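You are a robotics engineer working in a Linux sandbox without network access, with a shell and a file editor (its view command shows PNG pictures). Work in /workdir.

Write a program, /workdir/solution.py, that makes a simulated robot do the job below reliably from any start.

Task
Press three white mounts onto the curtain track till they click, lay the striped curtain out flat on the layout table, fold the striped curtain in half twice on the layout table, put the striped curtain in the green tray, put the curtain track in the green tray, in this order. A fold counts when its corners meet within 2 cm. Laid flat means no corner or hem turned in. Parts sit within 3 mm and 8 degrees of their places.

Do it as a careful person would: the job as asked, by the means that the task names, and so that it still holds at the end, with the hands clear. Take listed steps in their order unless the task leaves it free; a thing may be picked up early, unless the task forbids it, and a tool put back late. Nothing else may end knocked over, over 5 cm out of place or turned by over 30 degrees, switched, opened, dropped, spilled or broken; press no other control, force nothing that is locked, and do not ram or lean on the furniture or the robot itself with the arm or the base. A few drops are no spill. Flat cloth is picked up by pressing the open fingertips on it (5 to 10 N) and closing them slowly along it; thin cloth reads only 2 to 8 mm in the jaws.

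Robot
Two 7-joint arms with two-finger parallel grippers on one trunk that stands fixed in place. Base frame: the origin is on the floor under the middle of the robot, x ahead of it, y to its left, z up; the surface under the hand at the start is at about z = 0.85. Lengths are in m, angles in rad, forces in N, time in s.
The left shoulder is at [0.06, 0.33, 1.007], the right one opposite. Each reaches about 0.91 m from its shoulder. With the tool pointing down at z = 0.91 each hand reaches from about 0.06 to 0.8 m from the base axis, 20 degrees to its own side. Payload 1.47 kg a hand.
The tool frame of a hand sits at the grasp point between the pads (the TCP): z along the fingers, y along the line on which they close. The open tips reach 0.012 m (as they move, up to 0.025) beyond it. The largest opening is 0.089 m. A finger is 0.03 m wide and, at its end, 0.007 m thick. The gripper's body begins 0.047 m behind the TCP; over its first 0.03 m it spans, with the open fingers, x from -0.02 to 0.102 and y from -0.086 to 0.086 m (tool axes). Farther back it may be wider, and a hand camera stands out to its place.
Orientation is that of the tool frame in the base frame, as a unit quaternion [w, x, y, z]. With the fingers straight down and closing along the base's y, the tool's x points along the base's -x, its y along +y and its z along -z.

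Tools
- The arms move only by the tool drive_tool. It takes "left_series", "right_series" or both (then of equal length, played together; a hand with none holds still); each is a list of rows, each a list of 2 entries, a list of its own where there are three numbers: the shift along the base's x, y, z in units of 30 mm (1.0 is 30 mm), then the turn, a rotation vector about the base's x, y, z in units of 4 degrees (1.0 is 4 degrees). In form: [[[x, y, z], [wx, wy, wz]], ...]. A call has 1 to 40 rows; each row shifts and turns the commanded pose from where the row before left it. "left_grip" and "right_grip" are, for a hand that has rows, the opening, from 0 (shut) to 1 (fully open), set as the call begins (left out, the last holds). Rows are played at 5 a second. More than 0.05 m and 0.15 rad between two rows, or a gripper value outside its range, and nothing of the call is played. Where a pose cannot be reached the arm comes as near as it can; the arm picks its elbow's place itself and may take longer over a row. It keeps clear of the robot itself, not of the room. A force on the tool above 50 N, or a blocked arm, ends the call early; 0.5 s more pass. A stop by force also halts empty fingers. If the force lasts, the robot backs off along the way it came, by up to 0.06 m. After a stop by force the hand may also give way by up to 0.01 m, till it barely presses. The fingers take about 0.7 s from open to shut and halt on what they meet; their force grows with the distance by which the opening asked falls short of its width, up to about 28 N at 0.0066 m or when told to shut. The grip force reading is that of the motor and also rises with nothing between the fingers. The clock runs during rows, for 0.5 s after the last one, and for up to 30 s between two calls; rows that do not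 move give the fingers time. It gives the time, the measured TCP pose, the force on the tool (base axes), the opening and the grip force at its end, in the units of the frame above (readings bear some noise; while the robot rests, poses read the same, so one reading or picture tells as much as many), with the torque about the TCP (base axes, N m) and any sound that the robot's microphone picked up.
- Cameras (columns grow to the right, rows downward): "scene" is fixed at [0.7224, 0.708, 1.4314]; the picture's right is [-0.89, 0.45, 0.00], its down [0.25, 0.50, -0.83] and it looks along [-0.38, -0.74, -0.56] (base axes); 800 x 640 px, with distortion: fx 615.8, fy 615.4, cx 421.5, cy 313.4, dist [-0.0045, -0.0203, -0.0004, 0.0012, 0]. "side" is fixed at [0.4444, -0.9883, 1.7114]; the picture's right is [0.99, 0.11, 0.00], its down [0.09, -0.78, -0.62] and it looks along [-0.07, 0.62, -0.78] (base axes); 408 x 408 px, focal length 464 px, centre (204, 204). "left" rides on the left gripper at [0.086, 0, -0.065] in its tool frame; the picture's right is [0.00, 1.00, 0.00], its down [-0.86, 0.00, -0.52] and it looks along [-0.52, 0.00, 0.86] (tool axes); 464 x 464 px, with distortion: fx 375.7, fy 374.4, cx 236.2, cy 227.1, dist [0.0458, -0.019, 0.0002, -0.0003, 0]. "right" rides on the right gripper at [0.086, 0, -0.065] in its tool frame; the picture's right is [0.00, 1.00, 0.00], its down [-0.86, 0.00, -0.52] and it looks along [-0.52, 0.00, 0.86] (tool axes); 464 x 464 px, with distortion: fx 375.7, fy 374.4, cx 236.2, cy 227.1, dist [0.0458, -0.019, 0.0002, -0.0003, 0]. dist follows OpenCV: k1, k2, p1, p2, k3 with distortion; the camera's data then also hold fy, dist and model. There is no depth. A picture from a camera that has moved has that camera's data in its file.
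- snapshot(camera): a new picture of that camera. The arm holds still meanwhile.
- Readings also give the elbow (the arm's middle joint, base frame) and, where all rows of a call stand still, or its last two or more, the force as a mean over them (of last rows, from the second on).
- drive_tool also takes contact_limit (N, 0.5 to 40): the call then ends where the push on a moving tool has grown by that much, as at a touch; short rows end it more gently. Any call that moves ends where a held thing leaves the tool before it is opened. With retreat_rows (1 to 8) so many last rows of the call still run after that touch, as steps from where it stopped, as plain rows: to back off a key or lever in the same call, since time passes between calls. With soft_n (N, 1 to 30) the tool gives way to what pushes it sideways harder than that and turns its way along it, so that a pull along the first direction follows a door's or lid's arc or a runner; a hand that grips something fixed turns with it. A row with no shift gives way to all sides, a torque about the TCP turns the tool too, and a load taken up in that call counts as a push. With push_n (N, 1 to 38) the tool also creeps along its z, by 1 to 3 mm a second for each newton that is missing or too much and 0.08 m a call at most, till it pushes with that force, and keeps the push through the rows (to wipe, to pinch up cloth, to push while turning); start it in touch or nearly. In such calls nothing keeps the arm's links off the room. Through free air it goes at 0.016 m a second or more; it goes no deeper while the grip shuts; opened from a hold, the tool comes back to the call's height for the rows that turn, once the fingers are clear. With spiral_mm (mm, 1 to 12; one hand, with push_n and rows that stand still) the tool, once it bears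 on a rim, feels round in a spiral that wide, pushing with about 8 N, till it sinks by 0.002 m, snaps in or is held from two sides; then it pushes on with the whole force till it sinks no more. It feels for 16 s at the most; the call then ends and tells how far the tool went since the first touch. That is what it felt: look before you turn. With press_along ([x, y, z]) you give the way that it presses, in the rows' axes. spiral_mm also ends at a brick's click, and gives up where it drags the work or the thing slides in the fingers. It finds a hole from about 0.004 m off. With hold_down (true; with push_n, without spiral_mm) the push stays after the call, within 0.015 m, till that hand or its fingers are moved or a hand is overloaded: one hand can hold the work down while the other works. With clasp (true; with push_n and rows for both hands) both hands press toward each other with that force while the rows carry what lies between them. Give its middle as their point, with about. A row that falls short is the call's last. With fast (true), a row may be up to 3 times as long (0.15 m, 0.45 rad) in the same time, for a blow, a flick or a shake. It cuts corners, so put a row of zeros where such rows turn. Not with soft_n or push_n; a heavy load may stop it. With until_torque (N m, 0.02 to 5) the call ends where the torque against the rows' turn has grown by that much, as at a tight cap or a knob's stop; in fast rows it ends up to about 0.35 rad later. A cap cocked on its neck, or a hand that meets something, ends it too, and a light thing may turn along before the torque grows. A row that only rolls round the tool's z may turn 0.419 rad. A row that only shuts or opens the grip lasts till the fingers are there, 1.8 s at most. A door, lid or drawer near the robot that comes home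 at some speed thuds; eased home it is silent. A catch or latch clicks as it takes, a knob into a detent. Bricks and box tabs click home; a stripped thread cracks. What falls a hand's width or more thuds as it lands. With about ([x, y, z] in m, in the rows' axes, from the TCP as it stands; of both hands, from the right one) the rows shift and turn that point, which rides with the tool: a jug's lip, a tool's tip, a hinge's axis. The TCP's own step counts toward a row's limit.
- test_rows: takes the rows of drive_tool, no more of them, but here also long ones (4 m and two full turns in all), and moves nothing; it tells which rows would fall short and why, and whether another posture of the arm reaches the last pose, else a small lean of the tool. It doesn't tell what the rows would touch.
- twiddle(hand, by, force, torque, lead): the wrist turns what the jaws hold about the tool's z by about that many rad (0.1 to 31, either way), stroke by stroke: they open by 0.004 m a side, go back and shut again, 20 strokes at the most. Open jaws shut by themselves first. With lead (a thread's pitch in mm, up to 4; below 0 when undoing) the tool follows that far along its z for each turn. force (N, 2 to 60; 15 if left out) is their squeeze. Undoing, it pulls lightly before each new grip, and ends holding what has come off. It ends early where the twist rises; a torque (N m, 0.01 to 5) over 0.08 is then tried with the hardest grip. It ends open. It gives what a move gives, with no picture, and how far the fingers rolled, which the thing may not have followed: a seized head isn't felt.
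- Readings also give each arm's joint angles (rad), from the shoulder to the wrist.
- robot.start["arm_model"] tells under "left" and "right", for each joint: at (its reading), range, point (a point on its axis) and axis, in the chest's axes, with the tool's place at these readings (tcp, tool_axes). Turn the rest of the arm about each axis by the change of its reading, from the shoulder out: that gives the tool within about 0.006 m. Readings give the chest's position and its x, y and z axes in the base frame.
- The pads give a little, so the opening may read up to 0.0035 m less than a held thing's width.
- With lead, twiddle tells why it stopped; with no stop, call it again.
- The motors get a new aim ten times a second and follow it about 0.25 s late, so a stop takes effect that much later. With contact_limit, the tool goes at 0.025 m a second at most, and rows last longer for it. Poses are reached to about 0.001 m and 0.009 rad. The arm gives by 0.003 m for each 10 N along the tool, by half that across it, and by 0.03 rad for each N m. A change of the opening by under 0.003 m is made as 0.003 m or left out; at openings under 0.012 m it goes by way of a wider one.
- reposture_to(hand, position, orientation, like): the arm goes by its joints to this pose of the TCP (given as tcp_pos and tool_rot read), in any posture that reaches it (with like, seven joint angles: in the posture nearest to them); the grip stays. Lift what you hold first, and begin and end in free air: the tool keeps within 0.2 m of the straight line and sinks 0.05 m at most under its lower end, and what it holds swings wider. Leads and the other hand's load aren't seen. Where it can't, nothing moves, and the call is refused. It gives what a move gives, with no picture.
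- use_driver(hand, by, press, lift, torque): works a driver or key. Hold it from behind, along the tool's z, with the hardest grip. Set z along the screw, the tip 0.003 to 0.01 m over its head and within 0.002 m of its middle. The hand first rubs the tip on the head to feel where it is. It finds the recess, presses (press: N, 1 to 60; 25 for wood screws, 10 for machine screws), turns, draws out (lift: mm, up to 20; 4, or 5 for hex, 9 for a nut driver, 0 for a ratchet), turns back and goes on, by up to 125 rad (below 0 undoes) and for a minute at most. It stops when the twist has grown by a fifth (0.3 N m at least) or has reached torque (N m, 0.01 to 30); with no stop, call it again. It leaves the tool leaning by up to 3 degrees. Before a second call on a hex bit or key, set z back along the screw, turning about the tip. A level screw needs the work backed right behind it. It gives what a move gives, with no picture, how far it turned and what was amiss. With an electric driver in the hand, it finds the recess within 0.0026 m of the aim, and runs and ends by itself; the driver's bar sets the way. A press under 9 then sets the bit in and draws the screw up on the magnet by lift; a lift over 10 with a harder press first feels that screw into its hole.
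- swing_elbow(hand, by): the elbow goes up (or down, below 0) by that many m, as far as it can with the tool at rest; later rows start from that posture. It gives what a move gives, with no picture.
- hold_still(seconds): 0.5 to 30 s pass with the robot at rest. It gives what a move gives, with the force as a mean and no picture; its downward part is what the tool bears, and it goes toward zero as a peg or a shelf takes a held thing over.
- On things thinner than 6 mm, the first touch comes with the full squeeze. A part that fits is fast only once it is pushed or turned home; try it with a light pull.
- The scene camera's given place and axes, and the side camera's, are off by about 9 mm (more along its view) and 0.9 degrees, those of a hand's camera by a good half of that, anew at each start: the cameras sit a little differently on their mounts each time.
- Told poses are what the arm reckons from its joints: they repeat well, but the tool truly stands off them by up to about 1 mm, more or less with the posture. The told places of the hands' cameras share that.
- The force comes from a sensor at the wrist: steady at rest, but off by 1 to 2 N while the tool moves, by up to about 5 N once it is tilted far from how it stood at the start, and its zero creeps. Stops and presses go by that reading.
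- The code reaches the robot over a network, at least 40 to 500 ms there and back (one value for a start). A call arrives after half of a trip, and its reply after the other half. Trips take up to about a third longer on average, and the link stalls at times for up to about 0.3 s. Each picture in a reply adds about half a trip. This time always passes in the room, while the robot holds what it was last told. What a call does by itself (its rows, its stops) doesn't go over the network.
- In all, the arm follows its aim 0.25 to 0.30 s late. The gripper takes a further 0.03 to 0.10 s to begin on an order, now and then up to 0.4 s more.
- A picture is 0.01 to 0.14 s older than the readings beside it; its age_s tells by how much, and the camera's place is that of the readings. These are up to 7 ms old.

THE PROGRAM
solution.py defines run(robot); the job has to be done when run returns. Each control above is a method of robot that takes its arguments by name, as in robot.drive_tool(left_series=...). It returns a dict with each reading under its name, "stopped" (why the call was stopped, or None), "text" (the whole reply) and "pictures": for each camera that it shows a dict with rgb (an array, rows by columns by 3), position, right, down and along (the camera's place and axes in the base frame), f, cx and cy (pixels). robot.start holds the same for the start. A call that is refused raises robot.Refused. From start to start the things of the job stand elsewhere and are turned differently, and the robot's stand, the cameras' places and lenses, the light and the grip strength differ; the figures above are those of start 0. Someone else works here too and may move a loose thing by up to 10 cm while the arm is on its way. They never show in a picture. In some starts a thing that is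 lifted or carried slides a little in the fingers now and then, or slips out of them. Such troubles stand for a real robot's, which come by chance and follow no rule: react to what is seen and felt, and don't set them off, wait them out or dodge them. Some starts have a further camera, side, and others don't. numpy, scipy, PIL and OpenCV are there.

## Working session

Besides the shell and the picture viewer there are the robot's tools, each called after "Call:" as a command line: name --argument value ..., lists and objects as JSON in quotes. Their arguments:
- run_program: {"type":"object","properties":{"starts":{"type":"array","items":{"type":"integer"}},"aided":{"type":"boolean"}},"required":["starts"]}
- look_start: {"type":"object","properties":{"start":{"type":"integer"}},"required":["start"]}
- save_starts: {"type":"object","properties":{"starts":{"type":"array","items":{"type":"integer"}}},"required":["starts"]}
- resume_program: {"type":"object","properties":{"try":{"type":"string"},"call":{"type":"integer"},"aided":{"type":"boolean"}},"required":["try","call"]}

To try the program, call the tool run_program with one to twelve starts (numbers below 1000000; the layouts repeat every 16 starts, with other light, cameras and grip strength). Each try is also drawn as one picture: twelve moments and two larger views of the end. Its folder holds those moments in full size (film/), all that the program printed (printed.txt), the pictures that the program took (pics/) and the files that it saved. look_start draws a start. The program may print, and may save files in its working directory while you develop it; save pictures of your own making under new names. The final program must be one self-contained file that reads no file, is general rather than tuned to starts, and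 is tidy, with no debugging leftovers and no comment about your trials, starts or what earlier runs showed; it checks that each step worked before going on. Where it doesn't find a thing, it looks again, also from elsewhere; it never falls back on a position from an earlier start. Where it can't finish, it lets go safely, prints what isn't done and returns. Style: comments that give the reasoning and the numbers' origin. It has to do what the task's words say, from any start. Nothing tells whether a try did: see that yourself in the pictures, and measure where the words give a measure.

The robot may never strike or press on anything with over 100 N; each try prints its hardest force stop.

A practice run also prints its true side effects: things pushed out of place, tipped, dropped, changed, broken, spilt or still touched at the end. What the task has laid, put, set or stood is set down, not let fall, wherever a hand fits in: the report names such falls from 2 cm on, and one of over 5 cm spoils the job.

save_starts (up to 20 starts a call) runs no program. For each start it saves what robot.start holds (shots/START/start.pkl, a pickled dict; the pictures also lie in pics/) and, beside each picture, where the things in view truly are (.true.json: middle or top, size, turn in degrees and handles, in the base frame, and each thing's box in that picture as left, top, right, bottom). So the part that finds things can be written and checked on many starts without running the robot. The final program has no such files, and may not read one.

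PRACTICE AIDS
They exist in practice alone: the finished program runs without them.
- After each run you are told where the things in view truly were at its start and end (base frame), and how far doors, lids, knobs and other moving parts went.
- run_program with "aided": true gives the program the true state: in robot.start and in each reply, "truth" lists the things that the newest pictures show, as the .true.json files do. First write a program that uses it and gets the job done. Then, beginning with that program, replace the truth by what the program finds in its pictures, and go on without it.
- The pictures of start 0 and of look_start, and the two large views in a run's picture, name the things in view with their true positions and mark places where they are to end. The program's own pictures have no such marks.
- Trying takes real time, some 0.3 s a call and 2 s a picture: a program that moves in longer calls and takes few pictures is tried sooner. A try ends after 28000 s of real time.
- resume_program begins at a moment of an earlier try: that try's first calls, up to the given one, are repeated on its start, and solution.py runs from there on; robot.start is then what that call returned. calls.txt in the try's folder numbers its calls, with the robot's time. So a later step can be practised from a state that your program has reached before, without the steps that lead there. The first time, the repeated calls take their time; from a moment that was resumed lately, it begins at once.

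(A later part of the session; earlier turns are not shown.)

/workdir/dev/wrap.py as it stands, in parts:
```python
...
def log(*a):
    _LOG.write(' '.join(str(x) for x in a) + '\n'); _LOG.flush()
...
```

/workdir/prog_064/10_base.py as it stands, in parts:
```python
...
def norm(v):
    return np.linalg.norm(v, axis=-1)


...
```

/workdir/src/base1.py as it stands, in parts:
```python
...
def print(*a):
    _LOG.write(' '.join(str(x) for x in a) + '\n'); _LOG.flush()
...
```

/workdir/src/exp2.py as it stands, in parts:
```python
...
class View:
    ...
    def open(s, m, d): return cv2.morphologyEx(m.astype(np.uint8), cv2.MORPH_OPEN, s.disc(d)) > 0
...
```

```bash
cd /workdir/dev; cat > f5.py <<'E'
import re, glob, ast, numpy as np, collections
R = collections.defaultdict(list)
for f in sorted(glob.glob('/workdir/runs/064_*/log.txt')):
    prev = None
    for l in open(f):
        if l.startswith('UNDONE'): prev = np.array(ast.literal_eval(l[7:]))
        if l.startswith('TRIAL') and prev is not None:
            m = re.match(r'TRIAL (\(.*?\)) (\[\[.*?\]\]) (\[\[.*\]\])', l); w = ast.literal_eval(m[2]); c = np.array(ast.literal_eval(m[3]))
            g = lambda c, i, j: np.linalg.norm(c[i] - c[j])
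            if len(w) == 1: R[m[1]].append('%.1f:%d/%d' % (w[0][1], g(prev, 1, 2) - g(c, 1, 2), g(prev, 0, 3) - g(c, 0, 3)))
for k in sorted(R): print(k, ' '.join(R[k]))
E
python3 f5.py; cat cv.py | head -20; grep -n "snaps" ../runs/065_start18/log.txt | sed -n '45,60p' | cut -c1-50 | tr '\n' ' '
```

```text
(0.034, 12, 0, 0, 4) 2.9:20/21 2.0:29/21 3.4:18/18 2.1:23/24 1.9:23/16 2.1:12/12 2.0:8/5
(0.04, 12, 0, 0, 4) 3.3:21/20 2.6:34/30 1.9:16/18 2.7:27/16 2.2:10/11 3.2:20/20 2.4:18/20 3.3:20/20
(0.04, 4.5, 0, 0, 4) 3.3:30/31 3.3:25/26 2.1:24/15
(0.04, 7, 0, 0, 1) 3.3:25/20 2.8:16/13
(0.04, 7, 0, 0, 4) 3.3:29/28 3.3:24/22 2.0:32/17 2.6:35/33 3.3:23/21 2.3:12/17 2.3:32/14 2.9:34/34 1.9:25/20 3.3:25/23 2.3:21/4 2.8:14/11 4.6:32/30 2.4:11/9 2.4:16/21
(0.04, 7, 0, 0.3, 4) 3.2:45/37 2.9:37/36 3.3:37/30 2.7:27/24 3.3:30/30 2.8:7/12 3.2:34/32 3.6:40/34 2.8:32/26
(0.04, 7, 1, 0, 4) 3.3:36/33 3.6:31/29 3.3:37/27 2.3:35/34 3.2:32/34
(0.046, 7, 0, 0, 4) 3.3:34/25 3.3:36/32 3.3:33/28 3.3:29/27 3.2:5/6 3.2:30/23
(0.05, 12, 0, 0, 4) 3.3:28/29 3.0:32/30 2.8:28/30
(0.05, 7, 0, 0.3, 4) 3.6:41/35 3.3:39/36 3.3:36/33 3.2:37/32 3.2:32/30 3.6:33/32 3.6:35/29
(0.052, 7, 1, 0, 4) 3.3:33/32 3.3:46/51 2.7:38/23 3.2:27/24 3.3:39/28 3.9:57/52 3.2:40/34
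(0.06, 7, 0, 0, 4) 2.7:39/29 2.8:22/21 2.8:50/39
# cv.py size run:n,n ... : top views of the curtain with true corners
from off import *
ims = []; half = float(sys.argv[1]); W = int(os.environ.get('W', 280))
for spec in sys.argv[2:]:
    run, ns = spec.split(':'); a, b = run.split('.'); run = f'{int(a):03d}_start{b}'; ev = {e['n']: e for e in events(run)}
    for n in ns.split(','):
        e = ev[min(k for k in ev if k >= int(n))]; p = epic(e)
        pl = Plan([p], TABLE + 0.002, 0.003, p.position[:2], 0.4); c = pl.xy[largest(pl.closed(orange(pl), 0.03))]; c = (c.min(0) + c.max(0)) / 2
        pl = Plan([p], TABLE + 0.003, 2 * half / W, c, half); im = plan_rgb(pl, [p], TABLE + 0.003)
        if e['curtain'] is not None:
            for q, col in zip(e['curtain'], [(255, 0, 0), (0, 255, 0), (255, 0, 255), (255, 255, 0)]): cv2.circle(im, px(pl, q[:2]), 2, col, -1)
        ims.append(tag(flip(im), p.name))
mont(ims, '/workdir/view/m.png', 1400 // W)
717:[172 snaps  {'camera': 'left'} t=287 real 1]   786:[188 snaps  {'camera': 'left'} t=316 real 1]   795:[190 snaps  {'camera': 'left'} t=319 real 1]   863:[206 snaps  {'camera': 'left'} t=351 real 1]   872:[208 snaps  {'camera': 'left'} t=354 real 1]   883:[210 snaps  {'camera': 'left'} t=356 real 1]   999:[238 snaps  {'camera': 'left'} t=399 real 2]   1088:[259 snaps  {'camera': 'left'} t=436 real 2]  1176:[280 snaps  {'camera': 'left'} t=471 real 2]  1260:[300 snaps  {'camera': 'left'} t=512 real 2]  1312:[312 snaps  {'camera': 'left'} t=535 real 1]  1392:[331 snaps  {'camera': 'left'} t=571 real 1]  1444:[343 snaps  {'camera': 'left'} t=593 real 1]  1524:[362 snaps  {'camera': 'left'} t=627 real 1]  1604:[381 snaps  {'camera': 'left'} t=663 real 1]  
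```

```bash
cd /workdir/dev; W=350 python3 cv.py 0.13 65.13:208 65.14:208 65.16:200 65.18:208 65.20:256 65.22:225 65.24:208 65.26:196 2>&1 | tail -3; for s in 13 14 16 20 22 24 26; do grep -A12 "> checked 2" ../runs/065_start$s/log.txt | grep snaps | head -1 | cut -c1-5; done
```

```text
[211 
[211 
[201 
[258 
[227 
[206 
[199 
```

View /workdir/view/m.png

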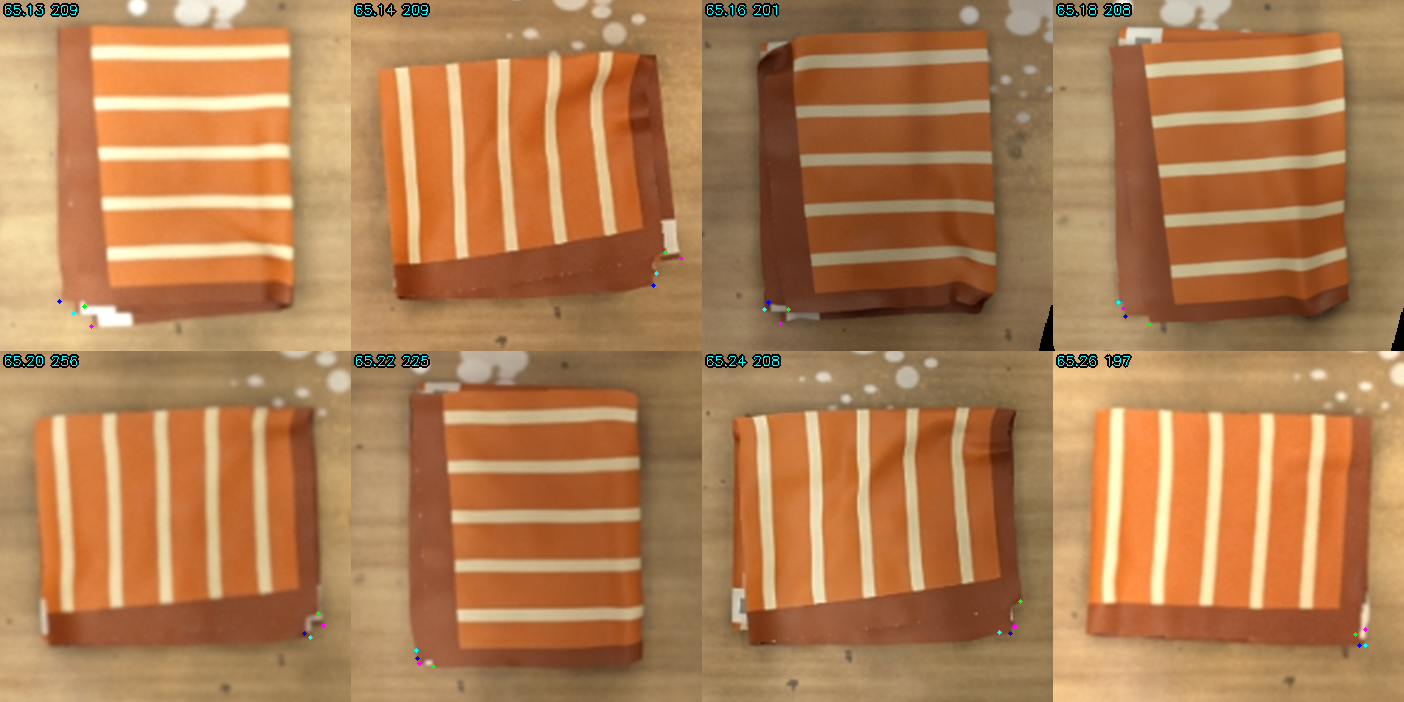

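```bash
cd /workdir/dev; python3 ls.py 065_start7 72 108 | cut -c1-250
```

```text
73 > seat left [.6782 .2866 .8794] yaw=3.1435 [.002 .002]
74 < find_held_mount [ .0005 .0006 -. ]
    T track [.542 -.001 .86]; [.542 .023 .903]; [.427 -.002 .873]; [.691 .358 .861];
76 < find_stud [ .5419 -.002 ]
76 < find_held_mount [.0001 .0005 . ]
77 > press left [ .5419 -.0017 .8914] yaw=1.5756 
 [79 drive l5 {push_n: 25} t=114] heard: snap | l [.5442 -.0041 .8903] F[-5.6 4.2 23.7] w.0252 gf26.9
    T track [.545 -.004 .86]; [.545 -.004 .873]; [.43 -.004 .873]; [.691 .358 .861];
79 < press True
87 < scene [ .545  -.0047] .0002 loose [([.691 .3575],] bare [1] edge .252
87 > fit_one
90 > take left [.691  .3572 .879 ] yaw=3.1415 .026
93 > seat left [.6907 .3575 .8783] yaw=3.1435 [ .002 -.006]
94 < find_held_mount [.0003 .0009 . ]
    T track [.545 -.004 .86]; [.545 -.004 .873]; [.43 -.004 .873]; [.66 .021 .904] y-37.0 t1;
96 < find_stud [ .6596 -.0043]
96 < find_held_mount [ .0005 .0002 -. ]
 [97 drive l3 {} t=140] STOP l the held thing left the tool; the commanded pose is now the | l [.6604 -.0038 .9013] F[-.4 -.1 -.3] w.0 gf22.0 
    T track [.545 -.004 .86]; [.545 -.004 .873]; [.43 -.004 .873]; [.81 .078 .862] y-38.0 t81;
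97 < seat False
    T track [.545 -.004 .86]; [.545 -.004 .873]; [.43 -.004 .873]; [.807 -.04 .861] y-161.0 t71;
108 < scene [ .5454 -.0022] -.0005 loose [([.8074 -.0456] [.17 -.94 .3]] bare [1] edge .264
108 > fit_one
108 END cpu 13.5576
```

```bash
cd /workdir/dev; W=230 python3 cv.py 0.3 65.18:238,259,280,300,312,331 65.24:$(grep -A400 "^VAR 0 0.12" ../runs/065_start24/log.txt | grep snaps | tail -n +2 | head -6 | sed 's/^.\([0-9]*\).*/\1/' | paste -sd,) 65.20:$(grep -A600 "^VAR 0.7" ../runs/065_start20/log.txt | grep snaps | tail -n +2 | head -6 | sed 's/^.\([0-9]*\).*/\1/' | paste -sd,) 65.26:$(grep -A600 "^VAR 0 0.12" ../runs/065_start26/log.txt | grep snaps | tail -n +2 | head -6 | sed 's/^.\([0-9]*\).*/\1/' | paste -sd,); grep -h -B3 "force.*N" ../runs/065_start{3,16,18,24}/log.txt | grep "^\[\|^>" | grep -i "above\|force" | cut -c1-260
```

```text
[395 drive l11 r11 {'fast': True, 'left_grip': 0.45, 'right_grip': 0.45} t=650 real 7] stopped in row 10 (left hand): the force on the tool passed its limit at 56 N (the reading stops so far: 1, the hardest at 56 N | l [0.4262, 0.05, 1.0274] F[0.3, 2.0, -2.2] 
[399 drive l3 r3 {} t=655 real 2] stopped in row 1 (right hand): the force on the tool passed its limit at 50 N (the reading stops so far: 2, the hardest at 56 N | l [0.4397, 0.0493, 0.9777] F[-0.2, 2.8, -2.9] w0.0369 gf0.2 | r [0.5167, -0.0081, 0.9641] F[-0.3
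[177 drive l3 r3 {} t=258 real 2] stopped in row 2 (right hand): the force on the tool passed its limit at 61 N (the reading stops so far: 1, the hardest at 61 N | l [0.4098, 0.0098, 0.9501] F[0.0, 0.2, -3.9] w0.0432 gf0.1 | r [0.2499, -0.025, 0.9526] F[3.0, -
[178 drive l3 r3 {} t=259 real 1] stopped in row 3 (right hand): the force on the tool passed its limit at 53 N (the reading stops so far: 2, the hardest at 61 N | l [0.4084, 0.014, 0.9437] F[-1.4, -0.2, 0.6] w0.0435 gf0.1 | r [0.2529, -0.0264, 0.9437] F[0.1, 
[347 drive l3 r3 {'contact_limit': 3} t=541 real 5] stopped in row 1 (left hand): the force on the tool changed by as much as was asked; the c stops so far: 2, the hardest at 61 N | l [0.0986, 0.0896, 1.186] F[0.0, -2.5, 0.0] w0.0016 gf28.0 | r [0.1071, -0.092
[301 drive l11 r11 {'fast': True, 'left_grip': 0.45, 'right_grip': 0.45} t=517 real 6] stopped in row 11 (left hand): the force on the tool passed its limit at 50 N (the reading stops so far: 1, the hardest at 50 N | l [0.2904, 0.1016, 0.9828] F[-0.8, 0.3, -0.
[309 drive r4 {} t=529 real 1] stopped in row 3 (left hand): the force on the tool passed its limit at 50 N (the readings stops so far: 2, the hardest at 50 N | l [0.2939, 0.0883, 1.0094] F[-0.2, 0.6, -0.8] w0.0884 gf0.1 | r [0.3845, 0.0601, 1.0144] F[0.3, -0.
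[332 drive l11 r11 {'fast': True, 'left_grip': 0.45, 'right_grip': 0.45} t=576 real 6] stopped in row 11 (left hand): the force on the tool passed its limit at 64 N (the reading stops so far: 3, the hardest at 64 N | l [0.2527, 0.0902, 1.003] F[1.8, 7.2, -1.1]
[339 drive l11 r11 {'fast': True, 'left_grip': 1.0, 'right_grip': 1.0} t=585 real 1] stopped in row 3 (right hand): the force on the tool passed its limit at 50 N (the reading stops so far: 5, the hardest at 64 N | l [0.2371, 0.0575, 1.0023] F[-0.3, 0.4, -0.1]
[392 drive l2 r2 {'contact_limit': 3} t=684 real 6] stopped in row 1 (left hand): the force on the tool changed by as much as was asked (hand  stops so far: 5, the hardest at 64 N | l [0.103, 0.1, 1.1846] F[-0.4, -0.1, -0.4] w0.0022 gf19.3 | r [0.1136, -0.1041
[183 drive l3 r3 {} t=285 real 2] stopped in row 2 (right hand): the force on the tool passed its limit at 64 N (the reading stops so far: 1, the hardest at 64 N | l [0.463, 0.0177, 0.95] F[-0.3, 1.7, -2.1] w0.0437 gf0.1 | r [0.3014, -0.0183, 0.9533] F[0.7, -2
[185 drive l3 r3 {} t=288 real 1] stopped in row 2 (left hand): the force on the tool passed its limit at 67 N (the readings stops so far: 2, the hardest at 67 N | l [0.4649, 0.0145, 0.9415] F[0.9, -1.4, -2.1] w0.0437 gf0.1 | r [0.3051, -0.0201, 0.9403] F[0.5,
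[256 drive l24 r24 {} t=415 real 38] stopped in row 19 (right hand): the force on the tool passed its limit at 50 N (the readin stops so far: 3, the hardest at 67 N | l [0.2659, 0.1008, 1.121] F[-0.4, -1.4, 0.4] w0.0019 gf11.5 | r [0.2677, -0.0696, 1.1179] F[0
```

View /workdir/view/m.png

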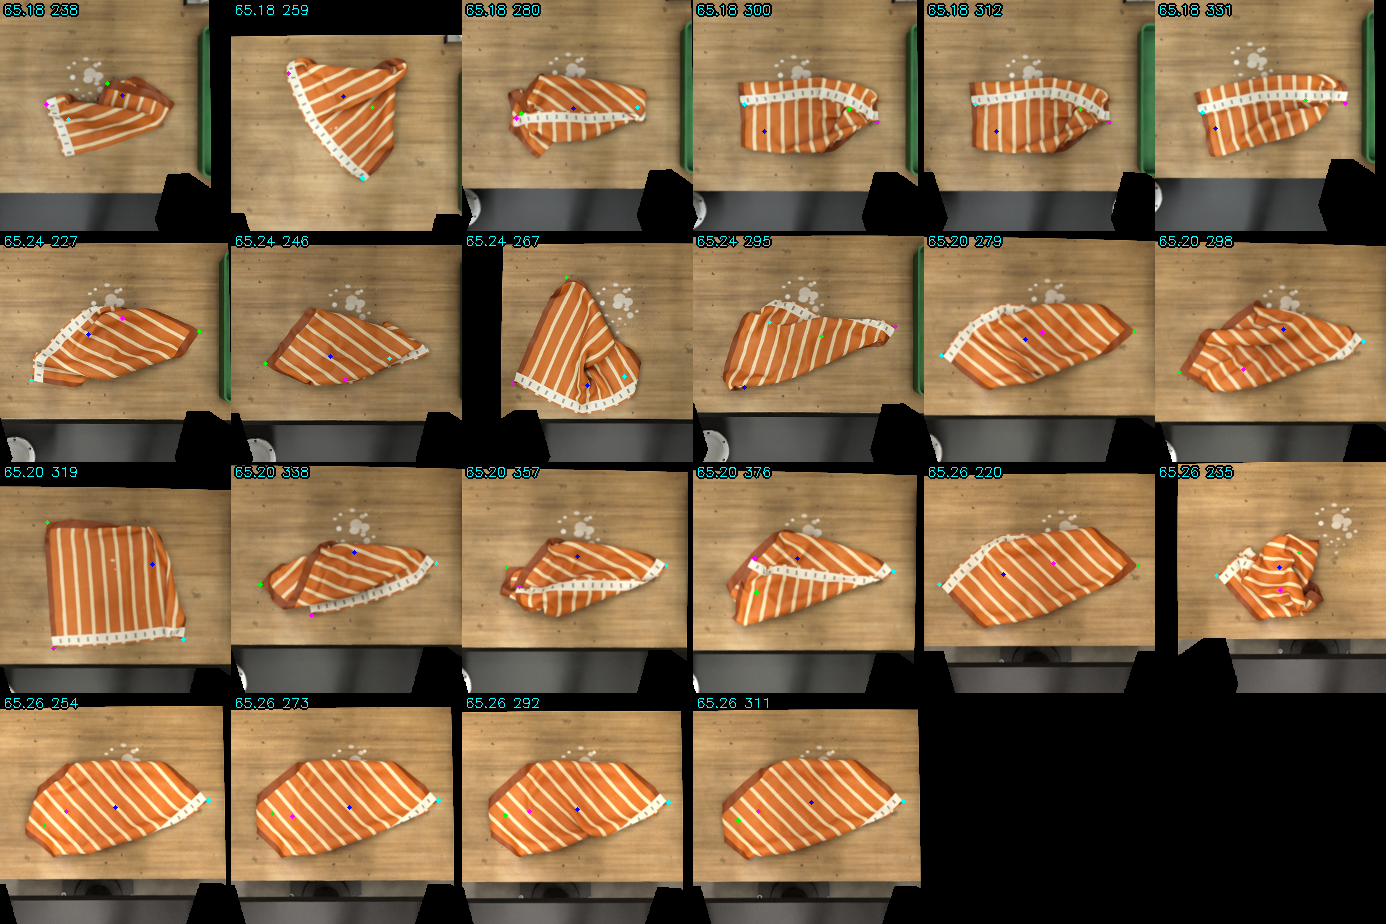

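```bash
cd /workdir/runs; python3 - <<'E'
import glob, re, collections
cnt = collections.Counter(); tot = collections.Counter()
for f in sorted(glob.glob('/workdir/runs/0[56][0-9]_*/log.txt')):
    if not f.split('/')[-2][:3] in ('058', '059', '060', '063', '064', '065'): continue
    stage = None
    for l in open(f):
        m = re.match(r'> (drag|lay|fold|tow|shake_out|seat|move_track|stand_mount)\b', l)
        if m: stage = m[1]; tot[stage] += 1
        if 'held thing left' in l: cnt[stage] += 1; print(f.split('/')[-2], stage, l[:40], re.findall(r'\| [lr] \[[^\]]*\]|w[\d.]+', l))
print(cnt, tot)
E
```

```text
058_start16 move_track [203 drive r1 {'contact_limit': 4} t=286 ['| l [0.3298, 0.4493, 1.0994]', 'w0.0424', '| r [0.623, -0.3729, 0.8882]', 'w0.0']
058_start22 None [25 drive l19 {} t=32 real 8] stopped in ['| l [0.5127, -0.0715, 0.9139]', 'w0.0', '| r [0.3296, -0.45, 1.0999]', 'w0.0424']
058_start22 seat [164 drive r13 {} t=234 real 3] stopped  ['| l [0.3293, 0.4501, 1.1003]', 'w0.0416', '| r [0.6058, 0.0014, 0.9211]', 'w0.0']
058_start3 seat [214 drive r15 {} t=272 real 4] stopped  ['| l [0.3293, 0.4505, 1.1007]', 'w0.042', '| r [0.4684, -0.1238, 0.9213]', 'w0.0']
058_start3 move_track [311 drive r16 {} t=399 real 2] stopped  ['| l [0.3302, 0.4507, 1.1003]', 'w0.042', '| r [0.5925, -0.0594, 0.9205]', 'w0.0']
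058_start7 move_track [127 drive r20 {} t=174 real 7] stopped  ['| l [0.3298, 0.45, 1.0996]', 'w0.0416', '| r [0.6403, -0.258, 0.9207]', 'w0.0']
059_start1 seat [45 drive l19 {} t=68 real 6] stopped in ['| l [0.5082, -0.1347, 0.921]', 'w0.0', '| r [0.33, -0.4494, 1.1003]', 'w0.0416']
059_start2 lay [164 drive l2 r2 {'contact_limit': 3} t= ['| l [0.1434, 0.1576, 1.2846]', 'w0.0019', '| r [0.1434, -0.1582, 1.2848]', 'w0.0003']
059_start5 move_track [23 drive l7 {} t=27 real 2] stopped in  ['| l [0.6196, 0.0461, 0.9217]', 'w0.0', '| r [0.3303, -0.4501, 1.0997]', 'w0.0415']
059_start9 lay [162 drive l3 r3 {} t=277 real 10] stopp ['| l [0.2881, 0.146, 0.8807]', 'w0.0019', '| r [0.2694, -0.1271, 0.88]', 'w0.0006']
060_start22 seat [108 drive r13 {} t=154 real 4] stopped  ['| l [0.3298, 0.4503, 1.1006]', 'w0.042', '| r [0.6008, 0.0659, 0.9203]', 'w0.0']
060_start3 move_track [23 drive r15 {} t=24 real 4] stopped in ['| l [0.3294, 0.4493, 1.1006]', 'w0.0417', '| r [0.7211, -0.1305, 0.922]', 'w0.0']
063_start16 seat [128 drive r15 {} t=186 real 3] stopped  ['| l [0.3301, 0.4503, 1.1001]', 'w0.0419', '| r [0.507, -0.1019, 0.9217]', 'w0.0']
063_start20 seat [63 drive l15 {} t=101 real 2] stopped i ['| l [0.6665, 0.1917, 0.9213]', 'w0.0', '| r [0.33, -0.4494, 1.0999]', 'w0.0426']
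063_start22 move_track [125 drive r23 {} t=168 real 2] stopped  ['| l [0.3297, 0.4495, 1.0992]', 'w0.0416', '| r [0.4867, -0.0161, 0.92]', 'w0.0']
063_start26 move_track [23 drive r10 {} t=35 real 2] stopped in ['| l [0.3304, 0.4495, 1.0998]', 'w0.0416', '| r [0.6634, -0.1333, 0.921]', 'w0.0']
063_start3 seat [42 drive r13 {} t=53 real 2] stopped in ['| l [0.3299, 0.4503, 1.0999]', 'w0.0417', '| r [0.5076, -0.1282, 0.9217]', 'w0.0']
064_start14 seat [48 drive l17 {} t=67 real 4] stopped in ['| l [0.6596, 0.2714, 0.9201]', 'w0.0', '| r [0.3297, -0.4491, 1.0999]', 'w0.0416']
064_start14 move_track [133 drive r23 {} t=202 real 3] stopped  ['| l [0.33, 0.4499, 1.1002]', 'w0.0425', '| r [0.5671, 0.0367, 0.9295]', 'w0.0']
064_start26 move_track [118 drive r24 {} t=210 real 10] stopped ['| l [0.3298, 0.4499, 1.0996]', 'w0.042', '| r [0.7334, -0.3307, 0.9278]', 'w0.0']
064_start26 move_track [131 drive r20 {} t=235 real 3] stopped  ['| l [0.3303, 0.449, 1.1003]', 'w0.042', '| r [0.7197, -0.2382, 0.9292]', 'w0.0']
065_start13 shake_out [343 drive l40 {} t=614 real 37] stopped ['| l [0.3537, 0.1395, 1.1478]', 'w0.0', '| r [0.3311, -0.4502, 1.1005]', 'w0.0296']
065_start14 lay [361 drive l2 r2 {'contact_limit': 3} t= ['| l [0.2052, 0.1246, 1.1832]', 'w0.0', '| r [0.2056, -0.1242, 1.1833]', 'w0.0033']
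065_start16 lay [406 drive l2 r2 {'contact_limit': 3} t= ['| l [0.1064, 0.135, 1.1833]', 'w0.0024', '| r [0.1071, -0.1343, 1.184]', 'w0.0']
065_start17 lay [245 drive l22 r22 {} t=418 real 38] sto ['| l [0.2527, 0.0986, 1.232]', 'w0.0', '| r [0.252, -0.0994, 1.2138]', 'w0.002']
065_start17 shake_out [261 drive l27 {} t=452 real 31] stopped ['| l [0.3925, 0.1669, 1.205]', 'w0.0', '| r [0.3301, -0.4503, 1.0996]', 'w0.0297']
065_start17 lay [304 drive l21 r21 {} t=523 real 21] sto ['| l [0.3449, 0.0446, 1.0606]', 'w0.0007', '| r [0.3316, -0.1235, 1.0602]', 'w0.0023']
065_start17 lay [347 drive l33 r33 {} t=602 real 49] sto ['| l [0.2878, 0.1106, 1.105]', 'w0.0003', '| r [0.2759, -0.0668, 1.1006]', 'w0.0023']
065_start20 seat [43 drive l22 {} t=52 real 3] stopped in ['| l [0.6277, 0.2514, 0.9214]', 'w0.0', '| r [0.3299, -0.4502, 1.1001]', 'w0.0422']
065_start25 shake_out [170 drive l1 {} t=288 real 5] stopped i ['| l [0.2342, -0.1269, 0.9102]', 'w0.0', '| r [0.3303, -0.45, 1.0996]', 'w0.0297']
065_start26 lay [230 drive l23 r23 {} t=474 real 27] sto ['| l [0.3445, 0.0614, 1.095]', 'w0.0021', '| r [0.3404, -0.1178, 1.1102]', 'w0.0']
065_start3 lay [273 drive l1 r1 {'contact_limit': 3} t= ['| l [0.2049, 0.1149, 1.2635]', 'w0.0', '| r [0.2044, -0.1144, 1.2635]', 'w0.0033']
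065_start7 move_track [23 drive l9 {} t=30 real 3] stopped in  ['| l [0.5973, 0.0111, 0.9289]', 'w0.0', '| r [0.3298, -0.4499, 1.1002]', 'w0.0416']
065_start7 seat [97 drive l3 {} t=140 real 2] stopped in ['| l [0.6604, -0.0038, 0.9013]', 'w0.0', '| r [0.3299, -0.4495, 1.0996]', 'w0.042']
Counter({'move_track': 11, 'seat': 10, 'lay': 9, 'shake_out': 3, None: 1}) Counter({'seat': 250, 'move_track': 156, 'shake_out': 150, 'lay': 133, 'fold': 85, 'drag': 69, 'stand_mount': 49, 'tow': 28})
```

```bash
cd /workdir/dev; grep -h "snaps\|^> drag\|^> lay\|^> shake\|^> fold\|< cloth" ../runs/065_start25/log.txt | tail -n +36 | cut -c1-330 | head -36; W=280 python3 cv.py 0.3 65.25:$(grep -A900 "^VAR 0.7" ../runs/065_start25/log.txt | grep snaps | head -10 | sed 's/^.\([0-9]*\).*/\1/' | paste -sd,)
```

```text
[119 snaps  {'camera': 'right'} t=196 real 1]  
[121 snaps  {'camera': 'right'} t=200 real 1]  
> lay_flat True
[123 snaps  {'camera': 'left'} t=203 real 2]  
< cloth flaw 0.223 rag 0.018 box [[0.365, 0.243], [0.46, 0.281], [0.302, 0.53], [0.228, 0.371]] corners [([0.226, 0.371], 0, 0), ([0.451, 0.272], 1, 0), ([0.305, 0.506], 0, 0), ([0.242, 0.421], 0, 0)]
> drag
[137 snaps  {'camera': 'left'} t=229 real 2]  
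[139 snaps  {'camera': 'left'} t=232 real 1]  
< cloth flaw 0.154 rag 0.018 box [[0.288, -0.038], [0.389, -0.238], [0.488, 0.121], [0.279, 0.215]] corners [([0.379, -0.201], 1, 0), ([0.481, 0.112], 1, 0), ([0.298, 0.208], 0, 1)]
> lay
[160 snaps  {'camera': 'left'} t=273 real 2]  
< cloth flaw 0.034 rag 0.023 box [[0.191, -0.172], [0.595, -0.171], [0.618, 0.15], [0.207, 0.159]] corners [([0.193, -0.171], 1, 1), ([0.564, -0.174], 1, 0), ([0.603, -0.143], 0, 0), ([0.615, 0.152], 0, 1), ([0.21, 0.158], 0, 1)]
> shake_out 2
[188 snaps  {'camera': 'left'} t=319 real 2]  
< cloth flaw 0.168 rag 0.033 box [[0.223, -0.03], [0.393, -0.246], [0.45, 0.288], [0.302, 0.232]] corners [([0.212, -0.007], 0, 0), ([0.368, -0.21], 1, 1), ([0.452, 0.193], 1, 1), ([0.405, 0.284], 0, 0), ([0.293, 0.216], 0, 0)]
> lay
[211 snaps  {'camera': 'left'} t=360 real 2]  
< cloth flaw 0.006 rag 0.004 box [[0.2, -0.193], [0.527, -0.196], [0.53, 0.211], [0.199, 0.217]] corners [([0.203, -0.194], 0, 1), ([0.526, -0.196], 1, 1), ([0.531, 0.209], 1, 1), ([0.202, 0.215], 0, 1)]
< cloth flaw 0.006 rag 0.004 box [[0.2, -0.193], [0.527, -0.196], [0.53, 0.211], [0.199, 0.217]] corners [([0.203, -0.194], 0, 1), ([0.526, -0.196], 1, 1), ([0.531, 0.209], 1, 1), ([0.202, 0.215], 0, 1)]
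> fold 0 0
[227 snaps  {'camera': 'left'} t=392 real 2]  
< cloth flaw 0.123 rag 0.010 box [[0.226, -0.166], [0.432, -0.163], [0.438, 0.169], [0.235, 0.176]] corners [([0.23, -0.163], 1, 1), ([0.431, -0.167], 1, 0), ([0.427, 0.168], 0, 0), ([0.234, 0.162], 0, 0)]
[229 snaps  {'camera': 'left'} t=394 real 1]  
> fold 0.12 1.5707963267948966
[245 snaps  {'camera': 'left'} t=428 real 2]  
< cloth flaw 0.214 rag 0.032 box [[0.229, -0.12], [0.459, -0.136], [0.448, 0.08], [0.275, 0.067]] corners [([0.245, -0.114], 0, 0), ([0.445, -0.133], 0, 0), ([0.465, 0.028], 0, 0), ([0.382, 0.099], 0, 0), ([0.331, 0.084], 1, 0), ([0.248, 0.034], 0, 1)]
[247 snaps  {'camera': 'left'} t=430 real 2]  
> lay_flat False
[249 snaps  {'camera': 'left'} t=433 real 1]  
< cloth flaw 0.221 rag 0.033 box [[0.231, -0.121], [0.46, -0.135], [0.447, 0.084], [0.272, 0.061]] corners [([0.246, -0.115], 0, 0), ([0.45, -0.127], 0, 0), ([0.465, 0.027], 0, 0), ([0.38, 0.099], 0, 0), ([0.33, 0.082], 1, 0), ([0.248, 0.034], 0, 1)]
> shake_out 0
[268 snaps  {'camera': 'left'} t=471 real 2]  
< cloth flaw 0.185 rag 0.028 box [[0.359, -0.215], [0.439, -0.021], [0.444, 0.201], [0.226, 0.206]] corners [([0.335, -0.145], 0, 0), ([0.397, -0.154], 0, 0), ([0.393, 0.207], 1, 0), ([0.247, 0.203], 0, 0)]
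> lay
[289 snaps  {'camera': 'left'} t=514 real 2]  
< cloth flaw 0.119 rag 0.019 box [[0.393, -0.259], [0.583, -0.178], [0.62, 0.131], [0.229, 0.012]] corners [([0.618, 0.051], 0, 0), ([0.618, 0.125], 0, 0), ([0.242, -0.003], 0, 1)]
```

View /workdir/view/m.png

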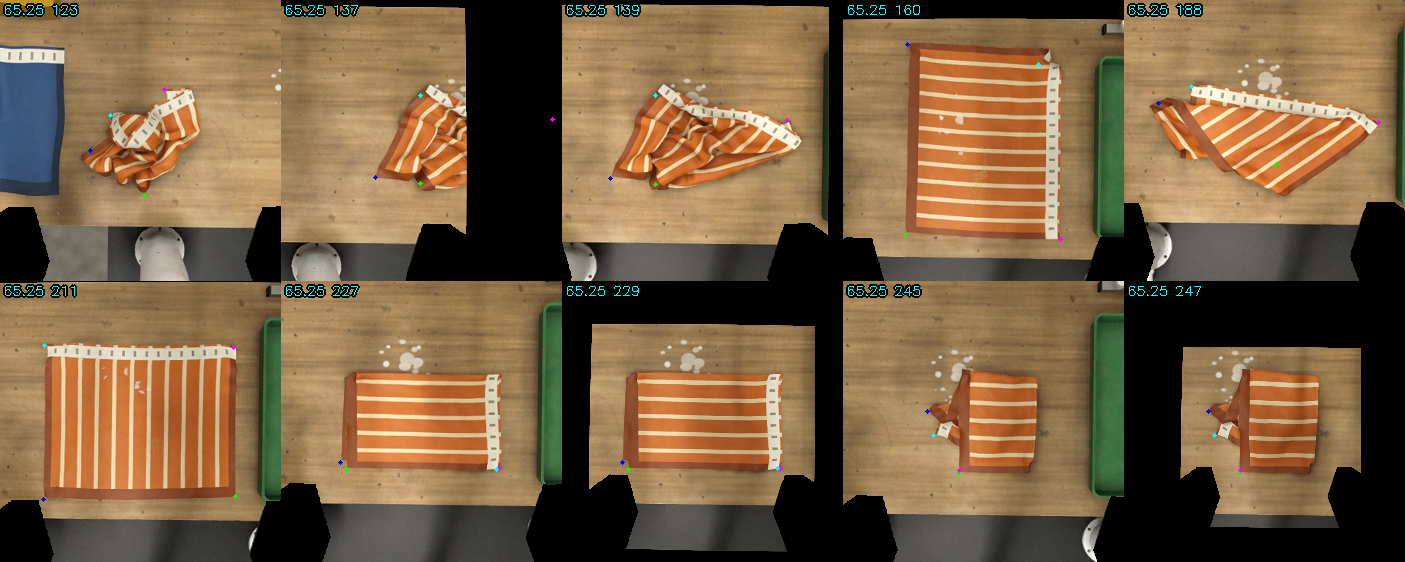

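```bash
cd /workdir/dev; python3 f4.py 2 65.25 65.17 | sed 's/, /,/g'; python3 f4.py 3 65.16 65.24 | sed 's/, /,/g'; for s in 3 13 14 16 17 18 20 22 24 25 26; do echo -n "$s: "; awk '/^> fold/{k++} k>=2 && /^> look/ && seen{exit} k>=2 && /drive/ && /gf2[0-9]/{seen=1; print}' ../runs/065_start$s/log.txt | grep -o "^.[0-9]*\|w0.0[0-9]*" | tr '\n' ' ' | sed 's/w0.0*/ /g' | cut -c1-230; echo; done
```

```text
65.25 VAR 0.7 0.12 ((-0.3,0.3),(0.3,-0.3))
   231 l[420,2,70]w44.4 r[246,5,69]w43.9 c0 [244,178,3] 1-0 [-16,-13,-2] 2-3 [1,-7,3] 3-0 [-14,-333,-2]
   237 l[420,2,2]w2.8 r[246,6,1]w2.8 c0 [246,158,3] 1-0 [-16,-13,-2] 2-3 [-2,-1,3] 3-0 [-14,-300,-2]
   239 l[113,208,178]w2.8 c0 [113,151,-38] 1-0 [-2,-128,70] 2-3 [-50,-71,28] 3-0 [54,-49,39]
   240 l[110,208,109]w2.8 c0 [118,161,-107] 1-0 [-6,-136,69] 2-3 [-40,-75,48] 3-0 [37,-50,18]
   241 l[429,-107,15]w2.3 r[254,-106,14]w2.3 c0 [376,103,1] 1-0 [-132,-67,1] 2-3 [-74,-56,0] 3-0 [-52,-13,0]
65.17 VAR 0.7 0 ((0.3,-0.3),(0,0.3))
   184 l[469,-7,70]w43.6 r[295,-7,70]w43.6 c0 [278,152,1] 1-0 [-1,0,1] 2-3 [-25,3,5] 3-0 [25,-331,0]
   190 l[469,-7,1]w2.3 r[294,-8,1]w2.3 c0 [291,146,1] 1-0 [-6,-13,0] 2-3 [-29,10,4] 3-0 [17,-317,0]
   204 l[468,-6,6]w2.3 r[294,-8,2]w3.6 c0 [282,137,1] 1-0 [-7,-15,0] 2-3 [-29,14,4] 3-0 [16,-293,0]
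   206 l[159,128,176]w2.3 c0 [165,-53,24] 1-0 [-10,-20,18] 2-3 [1,-27,16] 3-0 [3,13,-2]
   207 l[159,127,107]w2.3 c0 [154,-53,-45] 1-0 [-6,-21,19] 2-3 [-1,-27,16] 3-0 [6,13,-2]
   208 l[427,127,14]w2.3 r[427,-47,15]w3.3 c0 [283,-51,1] 1-0 [17,-22,0] 2-3 [19,-31,0] 3-0 [-3,16,0]
65.16 VAR 0.7 0.12 ((0.3,-0.3),(0,0.3))
   185 l[412,-4,71]w44.5 r[238,-7,69]w43.5 c0 [227,161,3] 1-0 [0,-8,7] 2-3 [-3,-3,0] 3-0 [5,-332,-2]
   191 l[412,-3,1]w3.5 r[237,-6,1]w2.9 c0 [224,141,3] 1-0 [0,-9,7] 2-3 [-1,-2,0] 3-0 [0,-295,-2]
   193 l[108,208,176]w3.5 r[107,33,176]w2.9 c0 [99,24,27] 1-0 [-19,-2,18] 2-3 [5,-4,7] 3-0 [6,-5,-4]
   194 l[107,207,117]w3.5 r[107,32,106]w2.9 c0 [106,32,-44] 1-0 [-17,-7,16] 2-3 [0,-8,7] 3-0 [6,-3,-4]
   195 l[424,-107,13]w3.5 r[249,-108,14]w2.9 c0 [236,33,8] 1-0 [-5,-15,3] 2-3 [-9,-12,-1] 3-0 [-5,4,-3]
65.24 VAR 0 0 ((0,0),(0,0.3))
   190 l[462,0,70]w43.7 r[287,0,70]w44.4 c0 [278,170,2] 1-0 [-2,-14,7] 2-3 [-3,-11,3] 3-0 [-2,-331,-1]
   196 l[462,0,2]w1.9 r[287,1,2]w3.0 c0 [276,148,2] 1-0 [-2,-15,7] 2-3 [-1,-3,2] 3-0 [-6,-293,-1]
   198 l[156,128,179]w1.9 r[155,-48,179]w3.0 c0 [155,-61,28] 1-0 [-31,1,26] 2-3 [3,-11,5] 3-0 [1,8,-3]
   199 l[156,128,109]w1.9 r[155,-48,108]w3.0 c0 [148,-60,-43] 1-0 [-18,-4,26] 2-3 [3,-11,4] 3-0 [1,8,-2]
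   200 l[424,127,14]w1.9 r[423,-48,14]w3.0 c0 [281,-65,3] 1-0 [24,-7,7] 2-3 [4,-11,2] 3-0 [0,8,-2]
3: [214  21  27 [215  21  27 [216  21  27 

13: [221  2 [222  2 [223  2 [224  2 [225  2 [226  2 

14: [201  35  29 [202  35  29 [203  29 [204  35  29 [205  35  29 

16: [211  16 [212  16 [213  16 [214  16 [215  16 [216  16 

17: [225  17 [226  17 [227  17 [228  17 [229  17 

18: [218  7 [219  7 [220  7 [227  33 [228  33 [229  33 [230  33 [231  33 [232  33 

20: [268  15 [269  15 [270  15 [271  15 [272  15 [273  15 

22: [203  29  25 [204  29  25 [205  29  25 [206  29  25 

24: [216  19 [217  19 [218  19 [219  19 [220  19 [221  19 

25: [257  16 [258  21 [261  21 [262  21 

26: [209  18 [210  18 [211  18 [212  18 [213  18 [214  18 
```

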